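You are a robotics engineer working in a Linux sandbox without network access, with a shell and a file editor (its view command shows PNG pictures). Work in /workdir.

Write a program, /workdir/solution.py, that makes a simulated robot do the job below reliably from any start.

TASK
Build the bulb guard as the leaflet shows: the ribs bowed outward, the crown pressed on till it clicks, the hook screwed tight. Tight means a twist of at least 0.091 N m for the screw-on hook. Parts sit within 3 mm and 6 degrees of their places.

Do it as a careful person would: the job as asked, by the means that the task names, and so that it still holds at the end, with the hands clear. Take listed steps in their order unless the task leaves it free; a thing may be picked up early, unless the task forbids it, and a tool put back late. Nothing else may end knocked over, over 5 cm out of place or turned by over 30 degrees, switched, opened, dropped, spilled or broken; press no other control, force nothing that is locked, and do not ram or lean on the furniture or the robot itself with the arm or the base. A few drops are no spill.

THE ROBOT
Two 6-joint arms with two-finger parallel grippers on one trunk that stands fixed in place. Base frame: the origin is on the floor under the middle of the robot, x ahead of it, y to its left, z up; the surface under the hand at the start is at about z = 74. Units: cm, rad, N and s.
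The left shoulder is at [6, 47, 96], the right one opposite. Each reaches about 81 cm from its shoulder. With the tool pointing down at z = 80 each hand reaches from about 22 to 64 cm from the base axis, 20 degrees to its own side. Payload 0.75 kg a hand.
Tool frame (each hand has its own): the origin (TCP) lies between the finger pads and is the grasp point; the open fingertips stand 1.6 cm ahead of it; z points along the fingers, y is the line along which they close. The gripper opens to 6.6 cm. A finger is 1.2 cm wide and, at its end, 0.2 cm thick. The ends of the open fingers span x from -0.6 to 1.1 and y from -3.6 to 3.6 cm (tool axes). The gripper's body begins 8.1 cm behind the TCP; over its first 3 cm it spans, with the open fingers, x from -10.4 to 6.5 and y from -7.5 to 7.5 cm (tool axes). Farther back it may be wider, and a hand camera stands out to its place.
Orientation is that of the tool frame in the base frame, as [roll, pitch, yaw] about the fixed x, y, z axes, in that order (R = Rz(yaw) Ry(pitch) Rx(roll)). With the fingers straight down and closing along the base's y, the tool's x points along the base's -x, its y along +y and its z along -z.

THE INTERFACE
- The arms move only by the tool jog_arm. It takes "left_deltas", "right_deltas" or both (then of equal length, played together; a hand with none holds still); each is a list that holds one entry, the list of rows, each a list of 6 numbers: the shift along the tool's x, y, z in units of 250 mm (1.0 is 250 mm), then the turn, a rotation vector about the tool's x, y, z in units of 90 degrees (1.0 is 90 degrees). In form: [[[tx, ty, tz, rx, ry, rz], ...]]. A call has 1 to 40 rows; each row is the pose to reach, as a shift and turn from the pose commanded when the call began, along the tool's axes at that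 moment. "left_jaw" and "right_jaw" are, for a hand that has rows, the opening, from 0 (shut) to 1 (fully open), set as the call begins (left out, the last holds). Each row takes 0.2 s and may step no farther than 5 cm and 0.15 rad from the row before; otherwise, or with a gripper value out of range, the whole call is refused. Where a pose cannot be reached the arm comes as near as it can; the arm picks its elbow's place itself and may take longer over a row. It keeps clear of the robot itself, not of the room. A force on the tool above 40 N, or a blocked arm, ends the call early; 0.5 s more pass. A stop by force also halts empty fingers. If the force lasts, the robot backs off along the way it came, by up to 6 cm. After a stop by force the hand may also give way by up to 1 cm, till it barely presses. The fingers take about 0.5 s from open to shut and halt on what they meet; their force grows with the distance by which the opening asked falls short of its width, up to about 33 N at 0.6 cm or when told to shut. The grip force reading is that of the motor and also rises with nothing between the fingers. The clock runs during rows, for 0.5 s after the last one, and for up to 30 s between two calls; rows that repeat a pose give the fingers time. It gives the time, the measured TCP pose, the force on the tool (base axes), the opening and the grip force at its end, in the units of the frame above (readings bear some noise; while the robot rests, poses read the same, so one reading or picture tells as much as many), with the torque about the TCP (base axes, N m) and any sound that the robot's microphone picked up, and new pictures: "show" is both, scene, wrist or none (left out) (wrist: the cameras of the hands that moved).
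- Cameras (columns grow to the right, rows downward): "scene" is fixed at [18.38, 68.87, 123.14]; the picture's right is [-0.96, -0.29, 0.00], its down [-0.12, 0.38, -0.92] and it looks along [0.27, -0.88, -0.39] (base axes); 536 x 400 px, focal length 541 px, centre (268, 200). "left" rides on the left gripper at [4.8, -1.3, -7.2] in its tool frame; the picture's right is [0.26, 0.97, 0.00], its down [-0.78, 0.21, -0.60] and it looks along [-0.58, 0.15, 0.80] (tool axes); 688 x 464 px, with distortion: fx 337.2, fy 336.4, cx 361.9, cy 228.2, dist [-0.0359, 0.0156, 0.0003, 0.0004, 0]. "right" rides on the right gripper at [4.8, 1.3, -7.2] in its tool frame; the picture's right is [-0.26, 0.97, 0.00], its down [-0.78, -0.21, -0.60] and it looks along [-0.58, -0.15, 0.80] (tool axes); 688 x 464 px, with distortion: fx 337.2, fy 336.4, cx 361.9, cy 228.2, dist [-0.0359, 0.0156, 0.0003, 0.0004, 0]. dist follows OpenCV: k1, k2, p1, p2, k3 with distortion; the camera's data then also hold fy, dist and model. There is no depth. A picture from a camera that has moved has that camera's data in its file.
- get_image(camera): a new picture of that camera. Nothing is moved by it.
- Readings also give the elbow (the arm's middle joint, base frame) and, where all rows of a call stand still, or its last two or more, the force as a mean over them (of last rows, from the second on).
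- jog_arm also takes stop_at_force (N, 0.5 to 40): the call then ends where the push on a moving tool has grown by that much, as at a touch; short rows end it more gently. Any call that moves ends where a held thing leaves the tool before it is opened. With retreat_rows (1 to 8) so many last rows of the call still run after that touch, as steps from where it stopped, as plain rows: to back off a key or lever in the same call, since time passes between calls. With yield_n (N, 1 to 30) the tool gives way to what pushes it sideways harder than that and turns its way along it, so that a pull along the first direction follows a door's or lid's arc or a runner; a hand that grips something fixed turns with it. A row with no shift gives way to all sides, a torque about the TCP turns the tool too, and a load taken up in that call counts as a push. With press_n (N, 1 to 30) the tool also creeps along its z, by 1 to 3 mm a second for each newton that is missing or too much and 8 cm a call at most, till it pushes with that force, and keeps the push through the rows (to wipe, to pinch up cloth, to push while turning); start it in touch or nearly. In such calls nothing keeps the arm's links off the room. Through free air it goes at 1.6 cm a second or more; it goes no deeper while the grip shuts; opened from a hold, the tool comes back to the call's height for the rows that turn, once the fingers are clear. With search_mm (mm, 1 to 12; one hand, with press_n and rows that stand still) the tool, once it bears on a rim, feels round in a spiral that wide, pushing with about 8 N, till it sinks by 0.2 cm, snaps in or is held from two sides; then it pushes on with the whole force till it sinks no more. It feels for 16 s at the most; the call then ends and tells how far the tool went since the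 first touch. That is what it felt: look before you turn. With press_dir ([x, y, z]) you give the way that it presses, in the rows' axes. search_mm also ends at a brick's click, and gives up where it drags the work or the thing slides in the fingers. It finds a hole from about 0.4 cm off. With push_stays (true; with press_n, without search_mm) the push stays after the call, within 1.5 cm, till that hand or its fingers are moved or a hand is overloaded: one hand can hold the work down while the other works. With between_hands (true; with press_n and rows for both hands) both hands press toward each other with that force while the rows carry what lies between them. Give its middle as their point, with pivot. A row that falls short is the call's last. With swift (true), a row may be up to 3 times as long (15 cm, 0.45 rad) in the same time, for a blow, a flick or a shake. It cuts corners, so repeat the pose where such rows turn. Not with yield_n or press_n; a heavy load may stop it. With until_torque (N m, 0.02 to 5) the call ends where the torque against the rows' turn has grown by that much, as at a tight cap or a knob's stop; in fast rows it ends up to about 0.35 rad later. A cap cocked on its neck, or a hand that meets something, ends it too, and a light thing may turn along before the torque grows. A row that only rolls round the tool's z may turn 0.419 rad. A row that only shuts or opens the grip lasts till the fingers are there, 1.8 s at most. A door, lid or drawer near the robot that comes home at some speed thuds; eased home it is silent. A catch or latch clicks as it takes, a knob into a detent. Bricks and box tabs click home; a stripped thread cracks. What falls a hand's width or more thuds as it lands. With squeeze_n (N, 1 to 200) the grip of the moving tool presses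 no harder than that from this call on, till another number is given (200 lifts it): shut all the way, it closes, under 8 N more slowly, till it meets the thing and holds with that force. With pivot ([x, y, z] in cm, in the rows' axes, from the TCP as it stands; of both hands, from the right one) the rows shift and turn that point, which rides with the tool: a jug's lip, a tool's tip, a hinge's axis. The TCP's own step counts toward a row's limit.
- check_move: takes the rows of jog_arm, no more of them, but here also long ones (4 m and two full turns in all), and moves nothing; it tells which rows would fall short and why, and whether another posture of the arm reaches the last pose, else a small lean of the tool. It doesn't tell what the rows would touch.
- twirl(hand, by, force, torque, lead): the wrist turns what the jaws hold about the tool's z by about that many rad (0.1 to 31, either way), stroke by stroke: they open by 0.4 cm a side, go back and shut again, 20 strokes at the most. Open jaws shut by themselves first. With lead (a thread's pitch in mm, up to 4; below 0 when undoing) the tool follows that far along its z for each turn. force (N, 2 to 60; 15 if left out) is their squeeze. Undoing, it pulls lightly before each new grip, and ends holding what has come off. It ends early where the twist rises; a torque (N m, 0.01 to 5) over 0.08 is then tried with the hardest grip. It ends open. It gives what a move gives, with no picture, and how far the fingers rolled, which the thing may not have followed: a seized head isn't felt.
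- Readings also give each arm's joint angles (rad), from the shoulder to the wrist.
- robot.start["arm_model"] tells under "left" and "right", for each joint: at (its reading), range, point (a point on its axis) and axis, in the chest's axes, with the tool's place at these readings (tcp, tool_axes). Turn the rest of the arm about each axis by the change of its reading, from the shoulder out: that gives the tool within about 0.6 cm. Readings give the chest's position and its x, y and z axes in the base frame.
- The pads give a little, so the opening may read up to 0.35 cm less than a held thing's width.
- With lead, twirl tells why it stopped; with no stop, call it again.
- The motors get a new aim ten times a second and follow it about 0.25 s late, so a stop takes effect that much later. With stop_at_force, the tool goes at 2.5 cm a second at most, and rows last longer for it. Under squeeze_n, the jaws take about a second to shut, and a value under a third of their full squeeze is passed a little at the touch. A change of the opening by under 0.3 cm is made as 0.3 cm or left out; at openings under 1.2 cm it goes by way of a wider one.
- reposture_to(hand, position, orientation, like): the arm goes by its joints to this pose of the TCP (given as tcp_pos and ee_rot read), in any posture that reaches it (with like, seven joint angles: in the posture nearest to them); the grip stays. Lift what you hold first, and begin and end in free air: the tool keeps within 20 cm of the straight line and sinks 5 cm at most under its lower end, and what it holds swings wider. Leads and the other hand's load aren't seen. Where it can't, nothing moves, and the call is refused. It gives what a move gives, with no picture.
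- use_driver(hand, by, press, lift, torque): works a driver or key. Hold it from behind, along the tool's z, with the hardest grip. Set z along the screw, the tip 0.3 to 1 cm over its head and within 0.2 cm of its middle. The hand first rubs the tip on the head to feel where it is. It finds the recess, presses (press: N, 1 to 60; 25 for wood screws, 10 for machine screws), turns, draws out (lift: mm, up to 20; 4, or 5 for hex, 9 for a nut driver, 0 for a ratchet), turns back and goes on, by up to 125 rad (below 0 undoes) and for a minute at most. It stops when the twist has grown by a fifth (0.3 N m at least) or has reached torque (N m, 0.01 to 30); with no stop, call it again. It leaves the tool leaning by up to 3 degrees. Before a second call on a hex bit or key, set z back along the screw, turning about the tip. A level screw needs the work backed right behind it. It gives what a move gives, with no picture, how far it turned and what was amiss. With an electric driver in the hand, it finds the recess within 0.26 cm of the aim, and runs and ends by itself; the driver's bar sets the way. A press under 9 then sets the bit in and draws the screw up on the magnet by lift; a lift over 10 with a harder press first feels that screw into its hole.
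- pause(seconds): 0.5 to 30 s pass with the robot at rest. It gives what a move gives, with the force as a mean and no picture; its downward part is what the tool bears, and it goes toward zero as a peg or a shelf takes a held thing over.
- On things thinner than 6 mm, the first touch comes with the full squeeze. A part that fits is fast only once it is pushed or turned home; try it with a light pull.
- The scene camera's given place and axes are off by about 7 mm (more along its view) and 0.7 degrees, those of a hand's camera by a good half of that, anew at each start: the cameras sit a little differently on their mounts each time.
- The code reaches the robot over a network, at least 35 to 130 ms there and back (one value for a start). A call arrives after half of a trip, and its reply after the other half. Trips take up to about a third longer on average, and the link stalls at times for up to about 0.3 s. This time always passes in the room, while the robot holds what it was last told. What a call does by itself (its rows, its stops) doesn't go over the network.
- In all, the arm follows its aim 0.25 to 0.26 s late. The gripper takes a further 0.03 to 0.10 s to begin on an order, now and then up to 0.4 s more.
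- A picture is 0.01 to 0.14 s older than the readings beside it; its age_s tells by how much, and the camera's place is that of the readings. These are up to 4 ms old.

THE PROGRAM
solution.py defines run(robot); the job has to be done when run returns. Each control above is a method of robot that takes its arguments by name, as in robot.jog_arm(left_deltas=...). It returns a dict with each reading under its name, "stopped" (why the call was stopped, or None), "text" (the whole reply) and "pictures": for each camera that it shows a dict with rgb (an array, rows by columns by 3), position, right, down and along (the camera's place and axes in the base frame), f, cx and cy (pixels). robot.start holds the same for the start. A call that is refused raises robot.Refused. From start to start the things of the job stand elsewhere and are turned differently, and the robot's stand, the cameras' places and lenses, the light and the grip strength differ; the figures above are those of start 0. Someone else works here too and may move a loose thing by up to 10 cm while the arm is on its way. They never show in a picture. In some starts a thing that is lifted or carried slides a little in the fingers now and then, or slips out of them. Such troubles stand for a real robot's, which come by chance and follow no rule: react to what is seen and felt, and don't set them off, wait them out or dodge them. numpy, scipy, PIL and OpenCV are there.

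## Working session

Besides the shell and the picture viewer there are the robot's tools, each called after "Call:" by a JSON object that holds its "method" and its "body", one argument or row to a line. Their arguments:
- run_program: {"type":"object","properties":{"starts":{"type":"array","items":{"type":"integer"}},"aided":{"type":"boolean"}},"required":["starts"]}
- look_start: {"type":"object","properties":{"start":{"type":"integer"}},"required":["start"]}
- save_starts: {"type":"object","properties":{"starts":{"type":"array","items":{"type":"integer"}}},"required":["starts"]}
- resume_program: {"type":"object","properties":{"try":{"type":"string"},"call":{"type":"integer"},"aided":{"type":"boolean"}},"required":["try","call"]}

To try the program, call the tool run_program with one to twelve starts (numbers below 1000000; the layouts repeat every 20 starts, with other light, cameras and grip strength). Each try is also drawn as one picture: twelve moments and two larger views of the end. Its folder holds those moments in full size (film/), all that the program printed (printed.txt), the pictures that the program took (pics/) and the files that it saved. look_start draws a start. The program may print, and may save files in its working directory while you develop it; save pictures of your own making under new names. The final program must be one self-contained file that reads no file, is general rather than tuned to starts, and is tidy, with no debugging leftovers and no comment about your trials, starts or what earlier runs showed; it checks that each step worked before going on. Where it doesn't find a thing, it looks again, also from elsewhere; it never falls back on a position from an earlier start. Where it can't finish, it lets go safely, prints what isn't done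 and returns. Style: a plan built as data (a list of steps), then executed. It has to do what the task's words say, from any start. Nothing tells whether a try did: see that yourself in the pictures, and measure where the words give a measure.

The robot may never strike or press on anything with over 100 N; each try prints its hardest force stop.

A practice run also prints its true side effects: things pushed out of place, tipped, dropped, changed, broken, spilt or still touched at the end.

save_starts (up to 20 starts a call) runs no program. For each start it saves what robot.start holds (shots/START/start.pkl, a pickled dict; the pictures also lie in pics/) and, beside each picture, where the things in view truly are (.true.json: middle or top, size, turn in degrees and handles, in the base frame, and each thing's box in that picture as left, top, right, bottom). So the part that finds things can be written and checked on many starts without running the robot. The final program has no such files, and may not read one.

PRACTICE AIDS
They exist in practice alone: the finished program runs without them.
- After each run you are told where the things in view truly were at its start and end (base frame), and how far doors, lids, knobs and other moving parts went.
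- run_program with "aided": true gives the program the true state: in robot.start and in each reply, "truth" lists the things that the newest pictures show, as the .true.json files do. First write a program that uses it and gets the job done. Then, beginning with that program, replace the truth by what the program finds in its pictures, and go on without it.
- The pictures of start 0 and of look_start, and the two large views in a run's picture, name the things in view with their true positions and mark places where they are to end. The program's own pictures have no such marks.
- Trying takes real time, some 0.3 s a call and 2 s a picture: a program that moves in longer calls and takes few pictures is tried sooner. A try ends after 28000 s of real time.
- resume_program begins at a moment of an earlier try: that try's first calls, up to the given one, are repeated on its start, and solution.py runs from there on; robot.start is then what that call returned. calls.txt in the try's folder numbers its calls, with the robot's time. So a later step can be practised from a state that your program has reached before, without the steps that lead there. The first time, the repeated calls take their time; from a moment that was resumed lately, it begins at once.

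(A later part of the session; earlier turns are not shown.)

```bash
cd /workdir && cat src/d_arm.py src/e_cell.py
```

```text
# ---------------------------------------------------------------- moving an arm

# How far each motor's aim has to lead its joint before the joint follows, going up and going down.
LEAD = {1: np.array([3, -1, -1, 2, 8, 3]) * 1e-3, -1: np.array([-3, -36, -13, -2, -7, -3]) * 1e-3}
LEARNING = np.array([0.6, 0.7, 0.4, 0.5, 0.4, 0.5])
STIFFNESS = np.array([43, 265, 227, 10, 37, 10]) * 100.0  # N cm per rad
FULL_OPENING = 6.6
LEAN = 3.0
POSTURES = np.array([[0.8, 0.6, 1.5, turn, 1.3, 0.0] for turn in (1.3, -1.3)])


class Trouble(Exception):
    """A step did not go as planned."""


class Arm:
    """Moves one arm by its joints, leading each of them by its own friction and sag."""

    def __init__(self, cell, hand):
        self.cell, self.belief, self.hand = cell, cell.belief, hand
        self.chain, self.camera = cell.belief.chains[hand], hand + " camera"
        self.lead = {way: lead.copy() for way, lead in LEAD.items()}
        self.aim, self.leading = self.angles.copy(), False

    @property
    def angles(self):
        return self.belief.angles[self.hand]

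    @property
    def opening(self):
        return self.belief.opening[self.hand]

    @property
    def tool(self):
        return self.belief.where(self.hand)

    @property
    def rolled(self):
        return self.angles @ self.chain.roll

    @property
    def sag(self):
        """The lead that leaves each joint in the middle of its friction."""
        return (self.lead[1] + self.lead[-1]) / 2

    @property
    def load(self):
        return next((name for name in self.belief.things() if self.belief.parent[name] == self.hand), None)

    @property
    def point(self):
        """The held part's origin, or else the fingertips, in the tool's frame."""
        return self.belief.local[self.load][:3, 3] if self.load else TIP

    def joints_for(self, goal, near=None, lean=0.0):
        """The encoder angles that put the true tool at the goal, or None where it is out of reach.

        Just beyond reach the tool may lean toward the shoulder by so many degrees.
        """
        offsets, pivot = self.belief.local[self.hand + " joints"], apply(goal, self.point)
        axis = np.cross(apply(goal, self.chain.wrist) - pivot, self.chain.points[1] - pivot)
        for angle in np.arange(0, lean + 0.1, 0.25) * DEG if self.spare(goal) < 1 else [0]:
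            tool = pose(rotation(axis / np.linalg.norm(axis) * angle), pivot) @ shift(*-pivot) @ goal
            for seed in ([self.angles, *POSTURES] if near is None else [near]) * bool(self.spare(tool) > 0.1):
                q, miss = self.chain.solve(tool @ inverse(self.belief.local[self.hand]), seed + offsets)
                if miss < 0.02 and self.room(q - offsets) > 0:
                    return q - offsets
        return None

    def room(self, q):
        """How much reach is left (cm), or the like for the joint that is nearest to its end."""
        points = self.chain.links(q)[2]
        stretch = self.chain.reach - np.linalg.norm(points[4] - points[1])
        ends = np.minimum(q - self.chain.limits[:, 0], self.chain.limits[:, 1] - q)
        return min(np.sign(q[2] - 0.2) * stretch - 0.33, 10 * (ends.min() - 0.06), 10 * (q[4] - 0.15))

    def spare(self, tool):
        """How much farther than this pose the arm reaches."""
        return self.chain.reach - np.linalg.norm(apply(tool, self.chain.wrist) - self.chain.points[1])

    def tool_at(self, q):
        return self.chain.forward(q + self.belief.local[self.hand + " joints"]) @ self.belief.local[self.hand]

    def send(self, aims, opening=None, **options):
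        origin = inverse(self.chain.forward(self.aim))
        rows = [(untwist(origin @ self.chain.forward(q)) / [25, 25, 25, *[np.pi / 2] * 3]).tolist() for q in aims]
        options[self.hand + "_deltas"] = [rows]
        if opening is not None:
            options[self.hand + "_jaw"] = float(np.clip(opening / FULL_OPENING, 0, 1))
        reply = self.cell.call("jog_arm", **options)
        self.aim, self.leading = aims[-1], True
        if reply["stopped"] or "press_n" in options:
            self.aim = self.angles.copy()
        elif "short by" in reply["text"]:
            self.reposture(self.angles)
            raise Trouble(f"the {self.hand} arm fell short of its way")
        return reply

    def follow(self, path, pace=2.0, free=True, least=3e-4, **options):
        """Runs through these joint angles; in free air it also learns each joint's lead."""
        aims, last, middle = [self.aim], self.angles, self.sag
        for q in path:
            way = np.sign(q - last) * (np.abs(q - last) > least)
            lead = np.where(way > 0, self.lead[1], np.where(way < 0, self.lead[-1], middle))
            q = np.where(way != 0, q, last)
            for aim, longest in ((last + 0.85 * lead + 0.15 * middle, 4.0), (q + lead, pace))[len(aims) > 1:]:
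                step = untwist(inverse(self.chain.forward(aims[-1])) @ self.chain.forward(aim))
                count = max(np.linalg.norm(step[:3]) / longest, np.abs(aim - aims[-1]).sum() / 0.14, 1e-6)
                aims += list(np.linspace(aims[-1], aim, int(np.ceil(count)) + 1)[1:])
            last = q
        if np.abs(aims[-1] - aims[-2]).max() > 0.015:
            aims[-1:] = [aims[-2] + t * (aims[-1] - aims[-2]) for t in (0.55, 0.85, 1)]
        for first in range(1, len(aims), 40):
            reply = self.send(aims[first:first + 40], **options)
            if reply["stopped"]:
                raise Trouble(f"the {self.hand} arm was stopped: {reply['stopped']}")
        if free:
            for sign, lead in self.lead.items():
                learnt = np.clip(self.aim - self.angles, LEAD[sign] - 0.035, LEAD[sign] + 0.035)
                lead[way == sign] += LEARNING[way == sign] * (learnt - lead)[way == sign]
        return reply

    def move(self, goal, lean=LEAN, **options):
        """Goes straight to the goal."""
        here, path = self.tool, [self.angles]
        step = untwist(inverse(here) @ goal)
        count = int(max(np.linalg.norm(step[:3]) / 1.5, np.linalg.norm(step[3:]) / 0.15)) + 1
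        for t in np.arange(1, count + 1) / count:
            path.append(self.joints_for(between(here, goal, t), path[-1], lean))
            if path[-1] is None:
                raise Trouble(f"the {self.hand} arm cannot reach {np.round(goal[:3, 3])}")
        return self.follow(path[1:], **options)

    def nudge(self, target, **options):
        """Moves the arm's point a short way to a target, with the three big joints alone if they reach."""
        at = apply(self.tool, self.point)
        _, axes, points = self.chain.links(self.angles + self.belief.local[self.hand + " joints"])
        q = self.angles + np.r_[np.linalg.solve(np.cross(axes, at - points)[:3].T, target - at), 0, 0, 0]
        if self.room(q) < -0.05:
            return self.move(shift(*(target - at)) @ self.tool, **options)
        return self.follow([q], **options)

    def settle(self, target, within=0.1, tries=3):
        for _ in range(tries):
            if np.linalg.norm(target - apply(self.tool, self.point)) > within:
                self.nudge(target, pace=0.5)

    def grip(self, opening, rows=3):
        """Sets the jaws (cm) while the joints rest."""
        rest = self.angles + self.sag
        self.send([*np.linspace(self.aim, rest, int(np.abs(rest - self.aim).sum() / 0.07) + 2)[1:-1]] + [rest] * rows, opening)
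        self.leading = False

    def relax(self):
        """Takes the lead off the motors, under which a waiting arm would creep on."""
        if self.leading:
            self.grip(None, rows=1)

    def roll(self, by, step, **options):
        """Turns the hand about its own axis, by so much in each row; says whether it was stopped."""
        aim, roll = self.aim, self.chain.roll
        turns = np.linspace(0, by, min(int(abs(by) / step), 39) + 2)[1:]
        stopped = self.send([aim + turn * roll for turn in turns], **options)["stopped"]
        if stopped:
            self.send([aim + (self.rolled - aim @ roll) * roll] * 2)
        return bool(stopped)

    def inch(self, by):
        """Rolls the hand on a little and waits there; returns the twist against it (N m)."""
        aim = self.aim + by * self.chain.roll
        return -self.tool[:3, 2] @ self.send([(self.aim + aim) / 2] + [aim] * 6)[self.hand + "_wrist_torque"]

    def screw(self, by, force):
        """Rolls the hand under a steady push downward, and then takes the push off."""
        aims = [self.aim + turn * self.chain.roll for turn in np.linspace(0, by, 10 + int(5 * abs(by)))]
        self.send(aims, press_n=force, press_dir=(-self.tool[2, :3]).tolist())
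        self.reposture(self.angles)

    def push(self, force, wiggle=0.0):
        """Pushes down for a moment, each joint led by its own share, so that nothing is pushed aside."""
        _, axes, points = self.chain.links(self.angles + self.belief.local[self.hand + " joints"])
        levers = -np.cross(axes, apply(self.tool, self.point) - points)[:, 2]
        touch = self.angles + self.sag + (self.lead[1] - self.lead[-1]) / 2 * np.clip(levers / 10, -1, 1)
        turns = wiggle * np.array([0, 0, 1, 1, -1, -1, 1, 1, -1, -1, 0, 0])
        reply = self.send([touch + min(row / 4, 1) * force * levers / STIFFNESS + turn * self.chain.roll
                           for row, turn in enumerate(turns)])
        debug("push", force, np.array(reply[self.hand + "_ft_force"]), reply["stopped"])  # DEBUG
        self.grip(None)

    def reposture(self, q):
        """Goes to these angles by an absolute order, which also makes the motors' aim known again."""
        aim = q + self.sag
        goal = self.chain.forward(aim)
        self.cell.call("reposture_to", hand=self.hand, position=goal[:3, 3].tolist(),
                       orientation=Rotation.from_matrix(goal[:3, :3]).as_euler("xyz").tolist(),
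                       like=np.insert(aim, 2, 0).tolist())
        self.aim, self.leading = aim, False


def upright(at, yaw=0.0, lean=0.0, toward=None):
    """A tool pose that points down; its tip is swung by lean toward an azimuth (by default the yaw)."""
    toward = yaw if toward is None else toward
    swing = about("z", toward) @ about("y", -lean) @ about("z", yaw - toward)
    return shift(*at) @ swing @ pose(DOWN)
# ---------------------------------------------------------------- the robot in its cell

def debug(*a, show=False):  # DEBUG
    text = " ".join(str(np.round(x, 2)) if isinstance(x, (float, np.ndarray)) else str(x) for x in a)  # DEBUG
    open("debug.txt", "a").write(text + "\n")  # DEBUG
    if show: print(text)  # DEBUG

FOUND, ABSENT = 0.6, 0.45  # shares of a thing's outline
NUDGED, TUMBLED = spread(0.6, yaw=6), spread(0.6, 0.6, 6, 6)
SLIDING = np.array([0.15, 0.06, 0.45, 3 * DEG, 4 * DEG, 4 * DEG])
TURNS = {"collar": range(0, 360, 20), "hook": range(0, 360, 30)}
LEAFLET = np.array(list(itertools.product([0], np.arange(-36, 37, 2.0), np.arange(0, 29, 2.0))))
LEAFLET[:, 0] = 18.5 + 0.4 * LEAFLET[:, 2]
STAND = np.vstack([list(itertools.product([12, 15, 18], np.arange(-40, 41, 2.0), [78, 81, 83.5]))]
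                  + [circle(11.5, z, 30) + (6, y, 0) for y in (47, -47) for z in range(84, 101, 4)])
HAND_BOXES = np.array([[[-4.0, -7.5, -16], [4.0, 7.5, -8.1]], [[-10.4, -3.5, -16], [6.5, 3.5, -8.1]],
                       [[3.0, -3.3, -10], [6.8, 3.3, -6.5]], [[-4.0, -4.0, -24], [4.0, 4.0, -16]]])
HAND_CLOUD = np.vstack([list(itertools.product(*np.linspace(low, high, 6).T)) for low, high in HAND_BOXES]
                       + [finger_mesh(FULL_OPENING).cloud[::6]])
LEVERS = np.array([40, 40, 30, 15, 20, 5])
DETOURS = [((0, 0, 0), ())] + sorted(
    (((out * np.cos(a), out * np.sin(a), up), stations) for up in (0, 3, 7, 12, 18) for out in (0, 4, 8, 14)
     for a in np.arange(8 if out else 1) * np.pi / 4 for stations in ((0.5,), (0, 1), (0,), (1,))
     if up or out), key=lambda detour: np.linalg.norm(np.multiply(detour[0], (1.5, 1.5, 1))))


def agreement(seen, names=None):
    """How well these things, by default all but the fingers, were found on the whole."""
    names = set(seen) - set(HANDS) if names is None else set(seen) & set(names)
    shares = np.array([(seen[name][0], np.sqrt(seen[name][1])) for name in names])
    return np.average(shares[:, 0], weights=shares[:, 1]) if names else 0.0


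def length(seen, names):
    return sum(seen[name][1] for name in names if name in seen)


class Obstacles:
    def __init__(self, points, floor, load):
        self.points, self.floor, self.load = points, floor, load
        self.tree = cKDTree(points)

    def for_body(self, tool):
        points = apply(inverse(tool), self.points)[:, None]
        outside = np.maximum(np.maximum(HAND_BOXES[:, 0] - points, points - HAND_BOXES[:, 1]), 0)
        return min(np.sqrt((outside**2).sum(2).min()), apply(tool, HAND_CLOUD[:648])[:, 2].min() - self.floor)

    def for_fingers(self, tool, opening):
        x, y, z = apply(inverse(tool), self.points).T
        back, across = np.clip(TIP[2] - z, 0, 7), np.abs(y) - opening / 2
        outside = [np.maximum(-0.14 - 0.355 * back - x, x - 0.86 - 0.196 * back),
                   np.maximum(0.08 * back - across, across - 0.2 - 0.42 * back), np.maximum(z - TIP[2], -8.1 - z)]
        return np.linalg.norm(np.maximum(outside, 0), axis=0).min()

    def clearance(self, tool, opening):
        load = apply(tool, np.vstack([self.load, TIP]))
        return min(self.for_body(tool), self.for_fingers(tool, opening), self.tree.query(load)[0].min(),
                   load[:, 2].min() - self.floor)


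class Cell:
    def __init__(self, robot):
        self.robot, start = robot, robot.start
        self.belief = Belief({hand: Chain(start["arm_model"][hand], start["chest position"]) for hand in HANDS})
        self.read(start)
        self.arms = {hand: Arm(self, hand) for hand in HANDS}
        self.mounts, self.restlessness, self.pictures, self.seen, self.heard = {}, {}, [], {}, ""
        for hand in HANDS:
            camera = Picture(start["pictures"][hand], hand + " camera")
            self.mounts[hand] = inverse(self.belief.where(hand)) @ camera.read
            self.belief.put(hand + " camera", hand, self.mounts[hand], spread(0.3, 0.4, 0.4, 0.4))

    def read(self, reply):
        self.reply = reply
        for hand, chain in self.belief.chains.items():
            tool = pose(Rotation.from_euler("xyz", reply[hand + "_ee_rot"]).as_matrix(), reply[hand + "_tcp_pos"])
            self.belief.moved(hand, chain.solve(tool, np.array(reply[hand + "_joint angles"])[JOINTS])[0])
            self.belief.opening[hand] = reply[hand + "_grip_width"]

    def call(self, control, **arguments):
        reply = getattr(self.robot, control)(**arguments)
        self.heard += str(reply.get("heard") or "")
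        if "left_tcp_pos" in reply:
            self.read(reply)
        return reply

    def picture(self, camera):
        picture = Picture(self.call("get_image", camera=camera)["pictures"][camera], camera + " camera")
        if camera in HANDS:
            tool = picture.read @ inverse(self.mounts[camera])
            self.belief.moved(camera, self.belief.chains[camera].solve(tool, self.belief.angles[camera])[0])
        return picture

    def holder(self, name):
        return self.belief.parent[name] if self.belief.parent[name] in HANDS else None

    def look(self, *cameras):
        """Updates the belief from new pictures; returns for each thing in view whether it is as believed."""
        for arm in self.arms.values():
            arm.relax()
        self.pictures = [self.picture(camera) for camera in cameras]
        belief = self.belief
        for name in belief.things():
            belief.loosen(name, self.restlessness.get(name, spread()))
        before = belief.snapshot()
        seen = belief.fit(self.pictures)
        if agreement(seen) < 0.8:
            plain = belief.snapshot()
            belief.restore(before)
            again = belief.fit(self.pictures, rough=[(belief.family("board"), 40)])
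            if agreement(again) > agreement(seen):
                seen = again
            else:
                belief.restore(plain)
        astray = [name for name, (share, count) in seen.items() if share < FOUND and count >= 12]
        if astray:
            belief.restore(before)
            seen.update(belief.fit(self.pictures, without=astray))
        for root in sorted({belief.root(name) for name in astray} - {"board", "holders", *HANDS}):
            if agreement(seen, belief.family(root)) < 0.7:
                seen.update(self.trace(root, seen))
        for name in astray:
            if kind(name) == "rib" and belief.parent[name] == "collar" and seen[name][0] < FOUND:
                seen.update(self.trace(name, seen))
        self.seen = seen
        return {name: agreement(seen, belief.family(name)) > ABSENT
                for name in belief.things() if length(seen, belief.family(name)) >= 12}

    def guesses(self, name):
        """Where a part may have got to, each with its doubt and the pixels to search; and in which pictures."""
        local, hand = self.belief.local[name], self.holder(name)
        own = [picture for picture in self.pictures if kind(picture.camera) == hand]
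        turns = (0, 20, -20, 40, -40) if name in TURNS else (0,)
        if own:
            return [(shift(*TIP) @ about("y", tip) @ shift(*-TIP) @ shift(z=0.3) @ local @ about("z", turn), SLIDING, 26)
                    for tip in (0, 8, -8, 17, -17, 27, -27) for turn in turns], own
        if kind(name) == "rib" and not hand and tilt(local) < 20:
            return [(local @ about("y", tip), spread(0.03, 0.03, 2, 2), 4) for tip in (0, 3, -3, 6, -6)], self.pictures
        sigma = TUMBLED if hand or tilt(local) > 5 else NUDGED + 2 * self.restlessness.get(name, spread())
        return [(local @ about("z", turn), scale * sigma, span)
                for turn in turns[:3] for scale, span in ((0.4, 10), (1, 24), (2, 50))], self.pictures

    def trace(self, name, seen):
        """Looks for a part near where it was believed: nudged where it stands, or slid in the fingers."""
        belief = self.belief
        before, family, (guesses, pictures) = belief.snapshot(), belief.family(name), self.guesses(name)
        best = (max(FOUND + 0.1, agreement(seen, family) + 0.1), {}, before)
        local = belief.local[name]  # DEBUG
        for guess, sigma, span in guesses:
            belief.local[name] = guess
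            belief.loosen(name, sigma)
            seen = belief.fit(pictures, rough=[(family, span)])
            if agreement(seen, family) > best[0] and length(seen, family) >= 12:
                best = (agreement(seen, family), {other: seen[other] for other in family if other in seen},
                        belief.snapshot())
            belief.restore(before)
            if best[0] > 0.85:
                break
        belief.restore(best[2])
        debug("trace", name, self.holder(name), bool(best[1]), round(best[0], 2), untwist(inverse(local) @ belief.local[name]) / spread(1, 1, 1, 1), "call", self.n, show=bool(self.holder(name)))  # DEBUG
        return best[1]

    def which(self, name, parent, poses, sigma, least=FOUND, span=None):
        """Which of these poses the newest pictures show a part in, if any; the belief then holds it."""
        belief = self.belief
        before = belief.snapshot()
        best = (least, None, before)
        for number, local in enumerate(poses):
            belief.put(name, parent, local, sigma)
            family = belief.family(name)
            seen = belief.fit(self.pictures, rough=[(family, span)] if span else ())
            if agreement(seen, family) > best[0] and length(seen, family) >= belief.unhidden(self.pictures[0], name) / 2:
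                best = (agreement(seen, family), number, belief.snapshot())
            belief.restore(before)
        belief.restore(best[2])
        return best[1]

    def spot(self, name, propped=False):
        """Searches the newest picture for a part that stands on the board, flat or also propped up."""
        belief, picture = self.belief, self.pictures[0]
        grid = [np.arange(0.8 - half, half - 0.8, 0.4) for half in BOARD_HALF]
        belief.missing.add(name)
        top = next((part for part in ("crown", "hoop") if part in belief.local and belief.root(part) == name), name)
        raised = shift(z=belief.where(top, name)[2, 3]) if top != name else np.eye(4)
        for score, place in belief.scan(picture, PROBES[top], "board", [raised], *grid):
            poses = [place @ inverse(raised) @ about("z", turn) for turn in TURNS.get(name, [0])]
            for sigma in ([spread(0.5, yaw=15 * (name in TURNS))] + [2 * TUMBLED] * propped) * bool(score > 0.4):
                if self.which(name, "board", poses, sigma, 0.8, 10) is not None:
                    return True
        return False

    def obstacles(self, hand, ignore=()):
        belief = self.belief
        names = [name for name in belief.things() if name != "board" and name not in ignore]
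        held = [name for name in names if belief.rides_on(name, hand)]
        points = [apply(belief.where(name), MESHES[kind(name)].cloud) for name in names if name not in held]
        points += [apply(belief.where("board"), LEAFLET), STAND]
        points += [apply(belief.where(other), HAND_CLOUD) for other in HANDS if other not in (hand, *ignore)]
        load = [apply(belief.where(name, hand), MESHES[kind(name)].cloud[::2]) for name in held]
        return Obstacles(np.vstack(points), belief.where("board")[2, 3], np.vstack(load + [np.zeros((0, 3))]))

    def travel(self, hand, goal, opening=None, pace=2.5):
        """Takes a hand through free air, around whatever stands in the way."""
        arm, room = self.arms[hand], self.obstacles(hand)
        start, end = arm.angles, arm.joints_for(goal, lean=LEAN)
        if end is None:
            raise Trouble(f"the {hand} arm cannot reach {np.round(goal[:3, 3])}")
        width = max(arm.opening, opening or 0)
        tight = np.array([0.85 * room.clearance(arm.tool_at(q), width) for q in (start, end)])
        best = (0.0, None)
        for offset, stations in DETOURS:
            guesses = [start + t * (end - start) for t in stations]
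            way = [start] + [arm.joints_for(shift(*offset) @ arm.tool_at(q), q, 4 * LEAN) for q in guesses] + [end]
            if any(q is None for q in way):
                continue
            share = np.inf
            for q in np.vstack([np.linspace(a, b, int(np.abs(b - a) @ LEVERS) + 2)[1:] for a, b in zip(way, way[1:])]):
                wanted = np.clip((tight + 0.2 * np.abs(q - [start, end]) @ LEVERS).min(), 0.05, 2.5)
                share = min(share, room.clearance(arm.tool_at(q), width) / wanted)
                if share <= best[0]:
                    break
            else:
                best = (share, way[1:])
            if best[0] >= 1:
                break
        if best[0] < 0.5:
            raise Trouble(f"the {hand} hand has no free way to {np.round(goal[:3, 3])}")
        return arm.follow(best[1], pace=pace, opening=opening)
```

```bash
cd /workdir && cat src/a_geometry.py | sed -n 1,239p
```

```text
import contextlib
import itertools
from collections import namedtuple

import cv2
import numpy as np
from scipy.spatial import cKDTree
from scipy.spatial.transform import Rotation

# ---------------------------------------------------------------- poses (cm, rad)

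DEG = np.pi / 180
DOWN = np.diag([-1.0, 1.0, -1.0])


def skew(w):
    return np.array([[0, -w[2], w[1]], [w[2], 0, -w[0]], [-w[1], w[0], 0]], float)


def rotation(w):
    angle, k = np.linalg.norm(w), skew(w)
    if angle < 1e-9:
        return np.eye(3) + k
    return np.eye(3) + np.sin(angle) / angle * k + (1 - np.cos(angle)) / angle**2 * k @ k


def pose(turn=None, at=(0, 0, 0)):
    m = np.eye(4)
    m[:3, 3] = at
    if turn is not None:
        m[:3, :3] = turn
    return m


def shift(x=0.0, y=0.0, z=0.0):
    return pose(None, (x, y, z))


def about(axis, degrees):
    return pose(rotation(np.eye(3)["xyz".index(axis)] * degrees * DEG))


def inverse(m):
    return pose(m[:3, :3].T, -m[:3, :3].T @ m[:3, 3])


def twist(x):
    return pose(rotation(x[3:]), x[:3])


def untwist(m):
    return np.r_[m[:3, 3], Rotation.from_matrix(m[:3, :3]).as_rotvec()]


def adjoint(m):
    turn = m[:3, :3]
    return np.block([[turn, skew(m[:3, 3]) @ turn], [np.zeros((3, 3)), turn]])


def apply(m, points):
    return np.asarray(points, float) @ m[:3, :3].T + m[:3, 3]


def squared_up(axes):
    u, _, v = np.linalg.svd(np.array(axes, float).T)
    return u @ v


def between(a, b, t):
    step = untwist(inverse(a) @ b)
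    return a @ twist(step * t)


def heading(m):
    return np.arctan2(m[1, 0], m[0, 0]) / DEG


def tilt(m):
    return np.arccos(np.clip(m[2, 2], -1, 1)) / DEG


def wrapped(degrees, period=360):
    return (degrees + period / 2) % period - period / 2


def spread(xy=0.0, z=0.0, tip=0.0, yaw=0.0):
    """Standard deviations of a pose, from cm and degrees."""
    return np.array([xy, xy, z, tip * DEG, tip * DEG, yaw * DEG])


# ---------------------------------------------------------------- shapes of the parts

WOOD, BLOCK, ORANGE, GREY, BLACK, FINGER, HOLE, INK, ROOM = range(9)


class Mesh:
    """Quad surfaces, each a grid of rings with one paint, and flat marks drawn on them."""

    def __init__(self, surfaces, marks=(), floor=False):
        verts, faces, paint, edges = [], [], [], []
        for grid, colour in surfaces:
            rows, cols = grid.shape[:2]
            i, j = [a.ravel() for a in np.indices((rows - 1, cols))]
            k = (j + 1) % cols
            quads = np.c_[i * cols + j, i * cols + k, (i + 1) * cols + k, (i + 1) * cols + j]
            quads += sum(map(len, verts))
            face = i * cols + j + len(paint)
            edges.append(np.c_[quads[:, 1], quads[:, 2], face, face - j + k])
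            edges.append(np.c_[quads[:, 2], quads[:, 3], face, face + cols][i < rows - 2])
            verts.append(grid.reshape(-1, 3))
            faces.append(quads)
            paint += [colour] * len(quads)
        self.verts, self.faces, self.edges = np.vstack(verts), np.vstack(faces), np.vstack(edges)
        self.paint, self.floor = np.array(paint), floor
        corners = self.verts[self.faces]
        normal = np.cross(corners[:, 2] - corners[:, 0], corners[:, 3] - corners[:, 1])
        self.normal = normal / (np.linalg.norm(normal, axis=1)[:, None] + 1e-12)
        self.centre = corners.mean(1)
        self.sharp = (self.normal[self.edges[:, 2]] * self.normal[self.edges[:, 3]]).sum(1) < 0.6
        self.starts = np.vstack([self.verts[self.edges[:, 0]]] + [p for p, _ in marks])
        self.ends = np.vstack([self.verts[self.edges[:, 1]]] + [np.roll(p, -1, 0) for p, _ in marks])
        self.edge_paint = np.concatenate([self.paint[self.edges[:, 2]]] + [[c] * len(p) for p, c in marks])
        along = np.vstack([self.starts + t * (self.ends - self.starts) for t in (0, 0.25, 0.5, 0.75)])
        self.cloud = along[np.unique(np.round(along / 0.6), axis=0, return_index=True)[1]]


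def circle(radius, z, n=40):
    angle = np.arange(n) * 2 * np.pi / n
    radius = radius * (1 + (np.pi / n) ** 2 / 3)
    return np.c_[radius * np.cos(angle), radius * np.sin(angle), np.full(n, z)]


def lathe(profile, n=40):
    return np.array([circle(radius, z, n) for radius, z in profile])


def rect(x0, x1, y0, y1, z):
    return np.array([[x0, y0, z], [x1, y0, z], [x1, y1, z], [x0, y1, z]], float)


def capped(rings):
    first, last = [np.tile(ring.mean(0), (len(ring), 1)) for ring in (rings[0], rings[-1])]
    return np.array([first, *rings, last])


def box(x0, x1, y0, y1, z0, z1):
    return capped([rect(x0, x1, y0, y1, z0), rect(x0, x1, y0, y1, z1)])


def sweep(path, section):
    """A section (across, y) drawn along a path in the x-z plane."""
    path = np.array(path, float)
    way = np.diff(path, axis=0)
    way /= np.linalg.norm(way, axis=1)[:, None]
    mitre = np.vstack([way[:1], way[:-1] + way[1:], way[-1:]])
    mitre /= (mitre * np.vstack([way, way[-1:]])).sum(1)[:, None]
    return capped([np.c_[p[0] + section[:, 0] * u[1], section[:, 1], p[1] - section[:, 0] * u[0]]
                   for p, u in zip(path, mitre)])


def rounded(path, cut):
    path = np.array(path, float)
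    out = [path[0]]
    for a, b, c in zip(path, path[1:], path[2:]):
        p, q = [b + (end - b) / np.linalg.norm(end - b) * cut for end in (a, c)]
        out += [(1 - t) ** 2 * p + 2 * t * (1 - t) * b + t * t * q for t in (0, 0.33, 0.67, 1)]
    return out + [path[-1]]


TIP = np.array([0.36, 0.0, 1.68])  # midway between the fingertips, in the tool frame
BOARD_HALF = (15.5, 37.0)
HOLDERS = [(-6.0, 20.5), (-6.0, 26.7), (-6.0, 32.9), (-7.0, -20.5), (-7.0, -26.7), (-7.0, -32.9)]
RIBS = [f"rib {k + 1}" for k in range(6)]
COLLAR_TOP, SLOT_RADIUS = 1.6, 3.0
RIB_LINE = [(0, 0), (0, 2.67), (2.2, 5.5), (2.2, 9.45), (0.48, 11.96), (0.48, 13.8)]


def board_mesh():
    xs, ys = np.linspace(-1, 1, 7) * BOARD_HALF[0], np.linspace(-1, 1, 14) * BOARD_HALF[1]
    rim = np.array([(x, ys[0]) for x in xs[:-1]] + [(xs[-1], y) for y in ys[:-1]]
                   + [(x, ys[-1]) for x in xs[:0:-1]] + [(xs[0], y) for y in ys[:0:-1]])
    levels = [(0, -2.1), (1, -2.1)] + [(scale, 0) for scale in (1, 0.8, 0.6, 0.4, 0.2, 0)]
    rings = np.array([np.c_[rim * scale, np.full(len(rim), z)] for scale, z in levels])
    return Mesh([(rings, WOOD)], [(circle(4.655, 0, 48), INK)], floor=True)


def finger_mesh(opening):
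    """Both fingers: the tapering tips, and behind them a rough hull that only hides things."""
    surfaces = []
    for side in (1, -1):
        rings = []
        for back in (7.0, 5.3, 3.6, 1.8, 0.0):
            y = sorted(side * (opening / 2 + d) for d in (0.01 + 0.095 * back, 0.18 + 0.441 * back))
            rings.append(rect(-0.14 - 0.355 * back, 0.86 + 0.196 * back, *y, 1.68 - back))
        surfaces.append((capped(rings), FINGER))
        y = sorted(side * (opening / 2 + d) for d in (0.5, 3.7))
        surfaces.append((box(-2.6, 2.4, *y, -6.0, -4.2), ROOM))
    return Mesh(surfaces)


SLOT_MARKS = [(apply(about("z", 60 * k), rect(2.735, 3.275, -0.52, 0.52, COLLAR_TOP)), HOLE) for k in range(6)]
HOOK_LINE = [(1.42 * np.cos(a), 3.82 + 1.42 * np.sin(a)) for a in np.linspace(0, 225, 16) * DEG] + [(0, 2.1), (0, 1.4)]
MESHES = {
    "board": board_mesh(),
    "holders": Mesh([(box(x - 0.97, x + 0.97, y - 1.215, y + 1.215, 0, 1.2), BLOCK) for x, y in HOLDERS]),
    "collar": Mesh([(lathe([(2.1, 0.8), (2.1, 0), (3.9, 0), (3.9, 1.6), (2.1, 1.6), (2.1, 0.8)]), ORANGE)],
                   SLOT_MARKS),
    "bush": Mesh([(lathe([(1.7, 1), (1.7, 0), (2.05, 0), (2.05, 1.2), (2.5, 1.2), (2.5, 1.43), (2.04, 1.43),
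                          (2.04, 2.47), (1.7, 2.47), (1.7, 1)], 32), BLACK)]),
    "rib": Mesh([(sweep(rounded(RIB_LINE, 0.8), rect(-0.223, 0.223, -0.5, 0.5, 0)), GREY),
                 (box(2.42, 2.92, -0.5, 0.5, 6.43, 6.775), GREY)]),
    "hoop": Mesh([(lathe([(5.55, 0.7), (5.55, 0), (5.93, 0), (5.93, 1.38), (5.55, 1.38), (5.55, 0.7)], 48),
                   ORANGE)]),
    "crown": Mesh([(lathe([(0, 0), (4.27, 0), (4.27, 1.25), (2.7, 1.25), (1.19, 1.25)]), ORANGE),
                   (lathe([(1.19, 1.25), (1.19, 2.53), (0.32, 2.53), (0.32, 3.33), (0, 3.33)], 20), ORANGE)]),
    "hook": Mesh([(lathe([(0, 0), (1.3, 0), (1.3, 1.1), (0.3, 1.46), (0, 1.46)], 24), BLACK),
                  (sweep(HOOK_LINE, circle(0.28, 0, 10)), BLACK)]),
}


def round_probes(paint, inner, outer, top):
    return paint, circle(inner, top, 16), np.array([circle(outer, z, 16) for z in (0, top)])


def board_probes():
    sides = [(x * BOARD_HALF[0], y, 0, x, 0, 0) for x in (1, -1) for y in np.linspace(-33, 33, 12)]
    ends = [(x, y * BOARD_HALF[1], 0, 0, y, 0) for y in (1, -1) for x in np.linspace(-12, 12, 9)]
    rim, outward = np.hsplit(np.array(sides + ends), 2)
    return WOOD, rim - 1.5 * outward, np.array([rim + 1.5 * outward - [0, 0, z] for z in (0, 2.1)])


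# For searching: a paint, points on the thing, and for each of them two points beside it.
PROBES = {"board": board_probes(), "collar": round_probes(ORANGE, 3.4, 4.6, 1.6),
          "bush": round_probes(BLACK, 1.85, 3.1, 2.0), "hoop": round_probes(ORANGE, 5.74, 6.7, 1.0),
          "crown": round_probes(ORANGE, 3.7, 5.0, 1.25), "hook": round_probes(BLACK, 0.8, 2.0, 1.2)}


def kind(name):
    return name.split()[0]
```

```bash
cd /workdir && cat src/c_belief.py; ls runs | tail -5; ls runs/*061* | head -30
```

```text
# ---------------------------------------------------------------- what is known about arms and parts

HANDS = ("left", "right")
JOINTS = [0, 1, 3, 4, 5, 6]
WOBBLE = spread(0.15, 0.15, 0.25, 0.25)


class Chain:
    """An arm's kinematics."""

    def __init__(self, model, chest):
        self.zero, self.limits = np.array(model["at"])[JOINTS], np.array(model["range"])[JOINTS]
        self.points = np.array(model["point"])[JOINTS] + chest
        self.axes = np.array(model["axis"])[JOINTS]
        self.axes /= np.linalg.norm(self.axes, axis=1)[:, None]
        self.tool = pose(squared_up(model["tool_axes"]), np.add(model["tcp"], chest))
        self.reach = np.linalg.norm(self.points[[2, 4]] - self.points[[1, 2]], axis=1).sum()
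        self.wrist = apply(inverse(self.tool), self.points[4])
        self.roll = np.eye(6)[5] * np.sign(self.axes[5] @ self.tool[:3, 2])

    def links(self, q):
        """The tool's pose, and each joint's axis and a point on it."""
        turn, at, axes, points = np.eye(3), np.zeros(3), [], []
        for axis, point, angle in zip(self.axes, self.points, q - self.zero):
            axes.append(turn @ axis)
            points.append(turn @ point + at)
            turn = turn @ rotation(axis * angle)
            at = points[-1] - turn @ point
        return pose(turn, at) @ self.tool, np.array(axes), np.array(points)

    def forward(self, q):
        return self.links(q)[0]

    def solve(self, goal, q):
        """The joint angles near q that give this pose, and by how much they miss it."""
        scale = np.array([1, 1, 1, 20, 20, 20.0])
        for _ in range(30):
            tool, axes, points = self.links(q)
            turn = Rotation.from_matrix(goal[:3, :3] @ tool[:3, :3].T).as_rotvec()
            error = np.r_[goal[:3, 3] - tool[:3, 3], turn] * scale
            if np.linalg.norm(error) < 1e-3:
                break
            slope = np.c_[np.cross(axes, tool[:3, 3] - points), axes].T * scale[:, None]
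            step = np.linalg.solve(slope.T @ slope + 0.05 * np.eye(6), slope.T @ error)
            q = q + step / max(1, np.abs(step).max() / 0.4)
            q = np.r_[np.clip(q, *self.limits.T)[:5], wrapped(q[5], 2 * np.pi)]
        return q, np.linalg.norm(error)


class Belief:
    """A tree of frames with one joint covariance (a Kalman filter).

    "left joints" holds that arm's encoder offsets, "left" is its true tool frame and carries
    "left camera" and whatever the hand holds.
    """

    def __init__(self, chains):
        self.chains, self.angles, self.opening = chains, {}, {}
        self.parent, self.local, self.block, self.cov = {}, {}, {}, np.zeros((0, 0))
        self.missing = set()
        for hand in HANDS:
            self.put(hand + " joints", None, np.zeros(6), np.full(6, 2.5 * DEG))
            self.put(hand, hand + " joints", np.eye(4), WOBBLE)

    def put(self, name, parent, local, sigma):
        """Sets a frame afresh, forgetting what was known of it."""
        if name not in self.block:
            self.block[name] = slice(len(self.cov), len(self.cov) + 6)
            self.cov = np.pad(self.cov, (0, 6))
        block = self.block[name]
        self.parent[name], self.local[name] = parent, local
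        self.cov[block], self.cov[:, block] = 0, 0
        self.loosen(name, sigma)
        self.missing.discard(name)

    def snapshot(self):
        return dict(self.parent), dict(self.local), dict(self.block), self.cov.copy(), set(self.missing)

    def restore(self, snapshot):
        self.parent, self.local, self.block, self.cov, self.missing = [part.copy() for part in snapshot]

    def things(self):
        return [name for name in self.local if kind(name) in MESHES and not {name, self.root(name)} & self.missing]

    def rides_on(self, name, carrier):
        return name is not None and (name == carrier or self.rides_on(self.parent[name], carrier))

    def family(self, name):
        """A part and all that is built on it."""
        return [other for other in self.things() if self.rides_on(other, name)]

    def root(self, name):
        """The part on which this one is built, or else itself."""
        return self.root(self.parent[name]) if self.parent[name] in ("collar", "crown") else name

    def loosen(self, name, sigma):
        """Allows for unseen motion; that of a held part is given at the fingertips, in the tool's axes."""
        held = kind(name) in MESHES and self.parent[name] in HANDS
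        lever = adjoint(inverse(self.local[name]) @ shift(*TIP)) if held else np.eye(6)
        self.cov[self.block[name], self.block[name]] += lever @ np.diag(np.square(sigma)) @ lever.T

    def where(self, name, seen_from=None):
        if seen_from is not None:
            return inverse(self.where(seen_from)) @ self.where(name)
        if name is None:
            return np.eye(4)
        if name.endswith("joints"):
            return self.chains[kind(name)].forward(self.angles[kind(name)] + self.local[name])
        return self.where(self.parent[name]) @ self.local[name]

    def slope(self, name):
        """The frame's twist in the base frame for a change of each unknown."""
        if name is None:
            return np.zeros((6, len(self.cov)))
        slope = self.slope(self.parent[name])
        if name.endswith("joints"):
            _, axes, points = self.chains[kind(name)].links(self.angles[kind(name)] + self.local[name])
            slope[:, self.block[name]] = np.c_[np.cross(points, axes), axes].T
        else:
            slope[:, self.block[name]] = adjoint(self.where(name))
        return slope

    def relative_slope(self, name, other):
        return adjoint(inverse(self.where(name))) @ (self.slope(name) - self.slope(other))

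    def attach(self, name, parent, sigma):
        """From now on the frame moves with another parent."""
        change = np.eye(len(self.cov))
        change[self.block[name]] = self.relative_slope(name, parent)
        self.cov = change @ self.cov @ change.T
        self.local[name], self.parent[name] = self.where(name, parent), parent
        self.loosen(name, sigma)

    def moved(self, hand, angles):
        """New encoder readings: the part of the arm's error that depends on posture fades with travel."""
        travel = np.abs(angles - self.angles.get(hand, angles)) @ [1, 1, 1, 0.7, 0.7, 0.3]
        self.angles[hand] = angles
        keep, block = np.exp(-travel / 0.6), self.block[hand]
        self.local[hand] = twist(untwist(self.local[hand]) * keep)
        self.cov[block] *= keep
        self.cov[:, block] *= keep
        self.loosen(hand, WOBBLE * np.sqrt(1 - keep**2))
        self.loosen(hand + " joints", np.full(6, 0.05 * DEG * np.sqrt(travel)))

    def step_from(self, origin, step):
        for name, block in self.block.items():
            self.local[name] = (origin[name] + step[block] if name.endswith("joints")
                                else origin[name] @ twist(step[block]))

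    def touches(self, name, base):
        """Takes in that a part's origin lies on another thing's ground plane."""
        slope = self.relative_slope(name, base)[2]
        gain = self.cov @ slope / (slope @ self.cov @ slope + 0.03**2)
        self.step_from(dict(self.local), -gain * self.where(name, base)[2, 3])
        self.cov = self.cov - np.outer(gain, slope @ self.cov)

    def render(self, picture):
        view = inverse(self.where(picture.camera))
        meshes = {name: MESHES[kind(name)] for name in self.things()}
        meshes.update({hand: finger_mesh(self.opening[hand]) for hand in HANDS})
        return Render(picture, {name: (mesh, view @ self.where(name)) for name, mesh in meshes.items()})

    def outlines(self, picture, without=()):
        """What the picture should show of its own fingers and of all things but these."""
        render, found = self.render(picture), {}
        for name in render.things:
            if name in without or (name in HANDS and name != kind(picture.camera)):
                continue
            outline = render.outline(name)
            if kind(name) == "rib" and "crown" in render.things:
                x, y, z = apply(self.where(name, "crown"), outline["point"]).T
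                outline = {key: value[(np.abs(z - 0.6) > 0.7) | (np.hypot(x, y) > 4.3)] for key, value in outline.items()}
            if len(outline["point"]) >= 6:
                found[name] = outline
        return found

    def unhidden(self, picture, name):
        """How many outline samples the thing would have with nothing before it."""
        alone = Render(picture, {name: (MESHES[kind(name)], self.where(name, picture.camera))})
        return max(12, np.sum(~alone.outline(name)["plain"]))

    def pixel_slope(self, picture, name, outline):
        view = inverse(self.where(picture.camera))
        placed = view @ self.where(name)
        return picture.motion(outline, placed) @ adjoint(view) @ (self.slope(name) - self.slope(picture.camera))

    def align(self, picture, names, without, span):
        """A rough first step: shifts these things' outlines together onto their paints."""
        outlines = {name: o for name, o in self.outlines(picture, without).items() if name in names}
        if not outlines:
            return np.zeros(len(self.cov))
        offset = picture.best_shift(outlines.values(), span)
        slope = np.vstack([self.pixel_slope(picture, name, o) for name, o in outlines.items()])
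        wanted = np.concatenate([o["normal"] @ offset for o in outlines.values()])
        worth = 3 / len(wanted)
        return self.cov @ np.linalg.solve(np.eye(len(self.cov)) + worth * slope.T @ slope @ self.cov,
                                          worth * slope.T @ wanted)

    def fit(self, pictures, without=(), rough=()):
        """Lays the models' edges on the pictures' edges.

        Returns for each thing in view the share of its outline that was found, and the outline's length.
        """
        origin, step, unit = dict(self.local), np.zeros(len(self.cov)), np.eye(len(self.cov))
        for picture, (names, span) in itertools.product(pictures, rough):
            step += self.align(picture, names, without, span)
            self.step_from(origin, step)
        widest = {}
        for narrowing in (1.0, 0.65, 0.4, 0.22, 0.0, 0.0):
            if narrowing and widest and max(widest.values()) * narrowing < 2.5:
                continue
            evidence = []
            for picture in pictures:
                for name, outline in self.outlines(picture, without).items():
                    if (picture, name) not in widest:
                        slope = self.pixel_slope(picture, name, outline)
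                        widest[picture, name] = np.clip(3.5 * np.sqrt(((slope @ self.cov) * slope).sum(1).max()), 4, 16)
                    reach = max(2, round(widest[picture, name] * narrowing))
                    picture.seek(outline, reach)
                    evidence.append((picture, name, outline, reach, self.pixel_slope(picture, name, outline)))
            for tightening in (2, 3, 5):
                information, pull = np.zeros_like(unit), np.zeros(len(unit))
                for picture, name, outline, reach, slope in evidence:
                    scale = max(reach / tightening, 0.5)
                    misfit = outline["misfit"] = picture.misfit(outline, self.where(name, picture.camera))
                    weight = 0.5 * outline["weight"] / (1 + (misfit / scale) ** 2 / 2) ** 2 / max(scale, 1) ** 2
                    weight *= min(1, np.sqrt(100 / len(weight)))
                    information += slope.T @ (slope * weight[:, None])
                    pull -= slope.T @ (weight * misfit)
                cov = np.linalg.solve(unit + self.cov @ information, self.cov)
                step = cov @ (pull + information @ step)
                self.step_from(origin, step)
        self.cov = (cov + cov.T) / 2
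        tally = {}
        for picture, name, outline, _, _ in evidence:
            depth = apply(self.where(name, picture.camera), outline["point"])[:, 2]
            found = (np.abs(outline["misfit"]) < 1.0 + 6 / depth) & (outline["weight"] > 0.15)
            telling = ~outline["plain"] & (found | ~picture.lost_in_room(outline))
            tally[name] = np.r_[tally.get(name, []), found[telling]]
        return {name: (found.mean(), len(found)) for name, found in tally.items() if len(found)}

    def showing(self, picture, names):
        """Where the picture should show one of these things; None stands for the room."""
        known = self.render(picture)
        owners = [k - 1 for k, name in enumerate([None, *known.things]) if name in names]
        return np.pad(np.isin(known.owner, owners)[known.faces][1:-1, 1:-1], 1).astype(np.float32)

    def scan(self, picture, probes, frame, stances, xs, ys):
        """Tries probes in each stance all over a grid in this frame; returns the best scores and poses."""
        paint, inside, outside = probes
        view, clear = self.where(frame, picture.camera), self.showing(picture, (None, "board"))
        mask = cv2.GaussianBlur(picture.masks[paint], (0, 0), 1.0) * clear
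        spots = np.array([(x, y, 0) for x in xs for y in ys])
        spots = spots[np.r_[True, (np.abs(picture.pixels(apply(view, spots[1:])) / picture.size - 0.5) < 0.7).all(1)]]
        offsets = (spots @ view[:3, :3].T).astype(np.float32)[:, None]
        scores = []
        for stance in stances:
            inner, outer = [picture.pixels(apply(view @ stance, p).astype(np.float32) + offsets)
                            for p in (inside, outside.reshape(-1, 3))]
            around = sample(mask, outer).reshape(len(spots), 2, -1).min(1) + 1 - sample(clear, outer[:, :len(inside)])
            scores.append((sample(mask, inner) * (1 - np.minimum(around, 1))).mean(1))
        scores, best = np.array(scores), []
        for _ in range(3):
            stance, spot = np.unravel_index(scores.argmax(), scores.shape)
            best.append((scores[stance, spot], shift(*spots[spot]) @ stances[stance]))
            scores[:, np.linalg.norm(spots - spots[spot], axis=1) < 2.5] = 0
        return best

    def lying_ribs(self, pictures):
        """The poses in which a rib best fills the space over the board that is grey in all the pictures."""
        step, heights = 0.3, np.linspace(0.3, 13.5, 14)
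        axes = [np.arange(-half - 8, half + 8, step) for half in BOARD_HALF] + [np.arange(-4.5, 10, step)]
        space = np.stack(np.meshgrid(*axes, indexing="ij"), -1).astype(np.float32)
        grey = np.float32(space[..., 2] > -0.2)
        for picture in pictures:
            telling = cv2.erode(self.showing(picture, set(self.things()) - set(RIBS)), np.ones((7, 7)))
            mask = cv2.GaussianBlur(cv2.dilate(picture.masks[GREY], None), (0, 0), 1.0) * telling + 0.4 * (1 - telling)
            view = self.where("board", picture.camera)
            grey *= [sample(mask, picture.pixels(apply(view, slab))) for slab in space]
        middles = np.flatnonzero((grey > 0.35) & (grey * (space[..., 2] < 5) >= np.sort(grey.ravel())[-2500]))
        line = np.c_[np.interp(heights, *np.transpose(RIB_LINE)[::-1]), 0 * heights, heights]
        found = {}
        for yaw, tip, roll in itertools.product(range(0, 360, 4), range(60, 121, 6), range(0, 360, 30)):
            stance = about("z", yaw) @ about("y", tip) @ about("z", roll) @ shift(-2.2, 0, -7.5)
            offsets = np.round(apply(stance, line) / step).astype(int) @ grey.strides // grey.itemsize
            scores = np.take(grey, middles[:, None] + offsets, mode="clip").mean(1)
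            rival = (yaw // 30, roll // 90)
            if scores.max(initial=0) > found.get(rival, (0.45,))[0]:
                found[rival] = (scores.max(), shift(*space.reshape(-1, 3)[middles[scores.argmax()]]) @ stance)
        return [place for _, place in sorted(found.values(), key=lambda entry: -entry[0])[:8]]
061_start0
061_start10
061_start15
061_start18
061_start7
runs/061_start0:
calls.txt
debug.txt
film
film.png
l0011.pkl
l0016.pkl
l0021.pkl
l0024.pkl
l0027.pkl
l0031.pkl
l0034.pkl
l0045.pkl
l0048.pkl
l0054.pkl
l0057.pkl
l0061.pkl
l0067.pkl
l0070.pkl
l0075.pkl
l0081.pkl
l0086.pkl
l0089.pkl
l0093.pkl
l0106.pkl
l0112.pkl
l0115.pkl
l0118.pkl
l0122.pkl
l0125.pkl
```

```bash
cd /workdir && cat my/drops3.py | tail -90; cat runs/061_start15/printed.txt | tail -60; df -h . | tail -1
```

```text
import sys,time,traceback; sys.path.insert(0,'/workdir')
from dev2 import *
def run(robot):
    rng=np.random.default_rng(int(robot.start['pictures']['scene']['rgb'].sum()))
    class W(make(Builder)):
        count=None
        def call(s,control,**a):
            hand=[h for h in HANDS if h+'_deltas' in a]
            if s.count is not None and control=='jog_arm' and s.arms[hand[0]].load==s.only and len(a[hand[0]+'_deltas'][0])>2:
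                s.count-=1
                if s.count<0:
                    h=hand[0]; s.count=None; rows=a[h+'_deltas'][0]; name=s.arms[h].load
                    a[h+'_deltas']=[rows[:rng.integers(len(rows)//3+1,len(rows)+1)]]
                    super().call(control,**a)
                    print('\nDROP',name,'from',s.belief.where(name,'board')[:3,3],'call',s.n)
                    super().call('jog_arm',**{h+'_deltas':[[[0]*6]*4],h+'_jaw':min(1,(s.arms[h].opening+1.2)/6.6)})
                    super().call('jog_arm',**{h+'_deltas':[[[0]*6]*4],h+'_jaw':0})
                    s.arms[h].reposture(s.arms[h].angles)
                    super().call('get_image',camera='scene')
                    for t in s.truth['things'] if isinstance(s.truth,dict) else s.truth:
                        if kind(name) in t['name'] and (t['tilt']>6 or kind(name)!='rib'): print('  true',apply(inverse(s.belief.where('board')),t['centre']),t['yaw'],t['tilt'],t['foot_top_z'])
                    raise Trouble('dropped')
            return super().call(control,**a)
        def find(s,name):
            s.finds=getattr(s,'finds',0)+1
            try: return super().find(name)
            except Trouble as e: print(e); raise SystemExit
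    w=W(robot)
    for k,step in enumerate(PLAN):
        if k in (1,2,9,11,12): w.count=int(rng.integers(0,3)); w.only={1:'collar',2:'bush',9:'hoop',11:'crown',12:'hook'}[k]
        try: ok=carry_out(w,*step)
        except SystemExit: return
        except Exception: traceback.print_exc(file=sys.stdout); return
        w.count=None; w.mark(str(k))
        if not ok: print('FAILED'); return
        if k==12: return
M0@18 
DROP collar from [-11.3    6.3    5.37] call 33
  true [-11.3    5.86   0.97] -91.0 0 [76.1, 77.7]
stand the collar within reach of both hands: dropped
found collar board [-11.43   6.1    0.  ] 0.0 view 0
M1@69 
DROP bush from [-9.89 10.93  4.51] call 87
  true [-6.38 16.92  1.4 ] -17.0 177 [76.0, 78.9]
seat the bush in the collar: dropped
found bush board [-6.59 17.21  0.  ] 0.0 view 0
trace bush left True 0.82 [ 0.03  0.01 -0.34 -1.48  0.2   0.14] call 115
M2@144 M3@193 trace rib 2 left True 0.96 [-0.11 -0.12 -0.33 -0.56  0.56  0.25] call 212
M4@245 trace rib 3 left True 0.97 [-0.6   0.04 -0.36  0.23  2.94  0.9 ] call 266
M5@301 M6@342 M7@394 M8@437 
DROP hoop from [ 7.22 19.37  1.27] call 451
  true [ 7.43 18.86  0.71] -90.0 0 [76.1, 77.5]
lower the hoop over the ribs: dropped
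found hoop board [ 7.2  19.12 -0.12] 0.74 view 0
M9@498 M10@502 
DROP crown from [  8.13 -17.14   0.28] call 516
  true [  8.48 -17.48   1.83] -86.0 0 [76.2, 79.5]
press the crown on till it clicks: dropped
trace crown right True 0.99 [ 0.11 -0.07 -0.49  0.84 -2.57 -0.38] call 526
   call 556 jog_arm None {'heard': 'snap'}
M11@562 found hook board [ -7.01 -12.52   0.  ] 0.0 view 0

DROP hook from [ -7.12 -12.53   2.18] call 580
  true [ -7.   -12.79   2.92] -89.0 1 [76.2, 81.8]
start the hook on the crown's stud: dropped
trace hook right True 0.86 [ 0.1  -0.05 -0.7  -0.03  0.78  0.23] call 587
trace hook right True 0.88 [-0.13  0.02 -0.14  1.07  1.04 38.84] call 591
trace hook right True 0.92 [-0.18  0.12 -0.04  1.64  2.23 -0.16] call 618
trace hook right True 0.85 [-0.09  0.07 -0.03  1.15  1.2  20.05] call 634
   call 635 jog_arm None {'right hand out of reach, approached as far as the arm can': 'row 35 (row 35: joint 6 at its end (1 is at the shoulder); short by 0.0 cm and 0.035 rad)'}
trace hook right True 0.91 [ 0.4   0.06 -0.31  0.66 -6.87 16.29] call 638
start the hook on the crown's stud: the right arm cannot reach [33. -3. 97.]
start the hook on the crown's stud: the right arm cannot reach [33. -3. 98.]
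start the hook on the crown's stud: the right arm cannot reach [33. -3. 98.]
start the hook on the crown's stud: the right arm cannot reach [33. -3. 98.]
start the hook on the crown's stud: the right arm cannot reach [33. -3. 98.]
M12@646 FAILED
/dev/vda        252G   21G   61G  26% /
```

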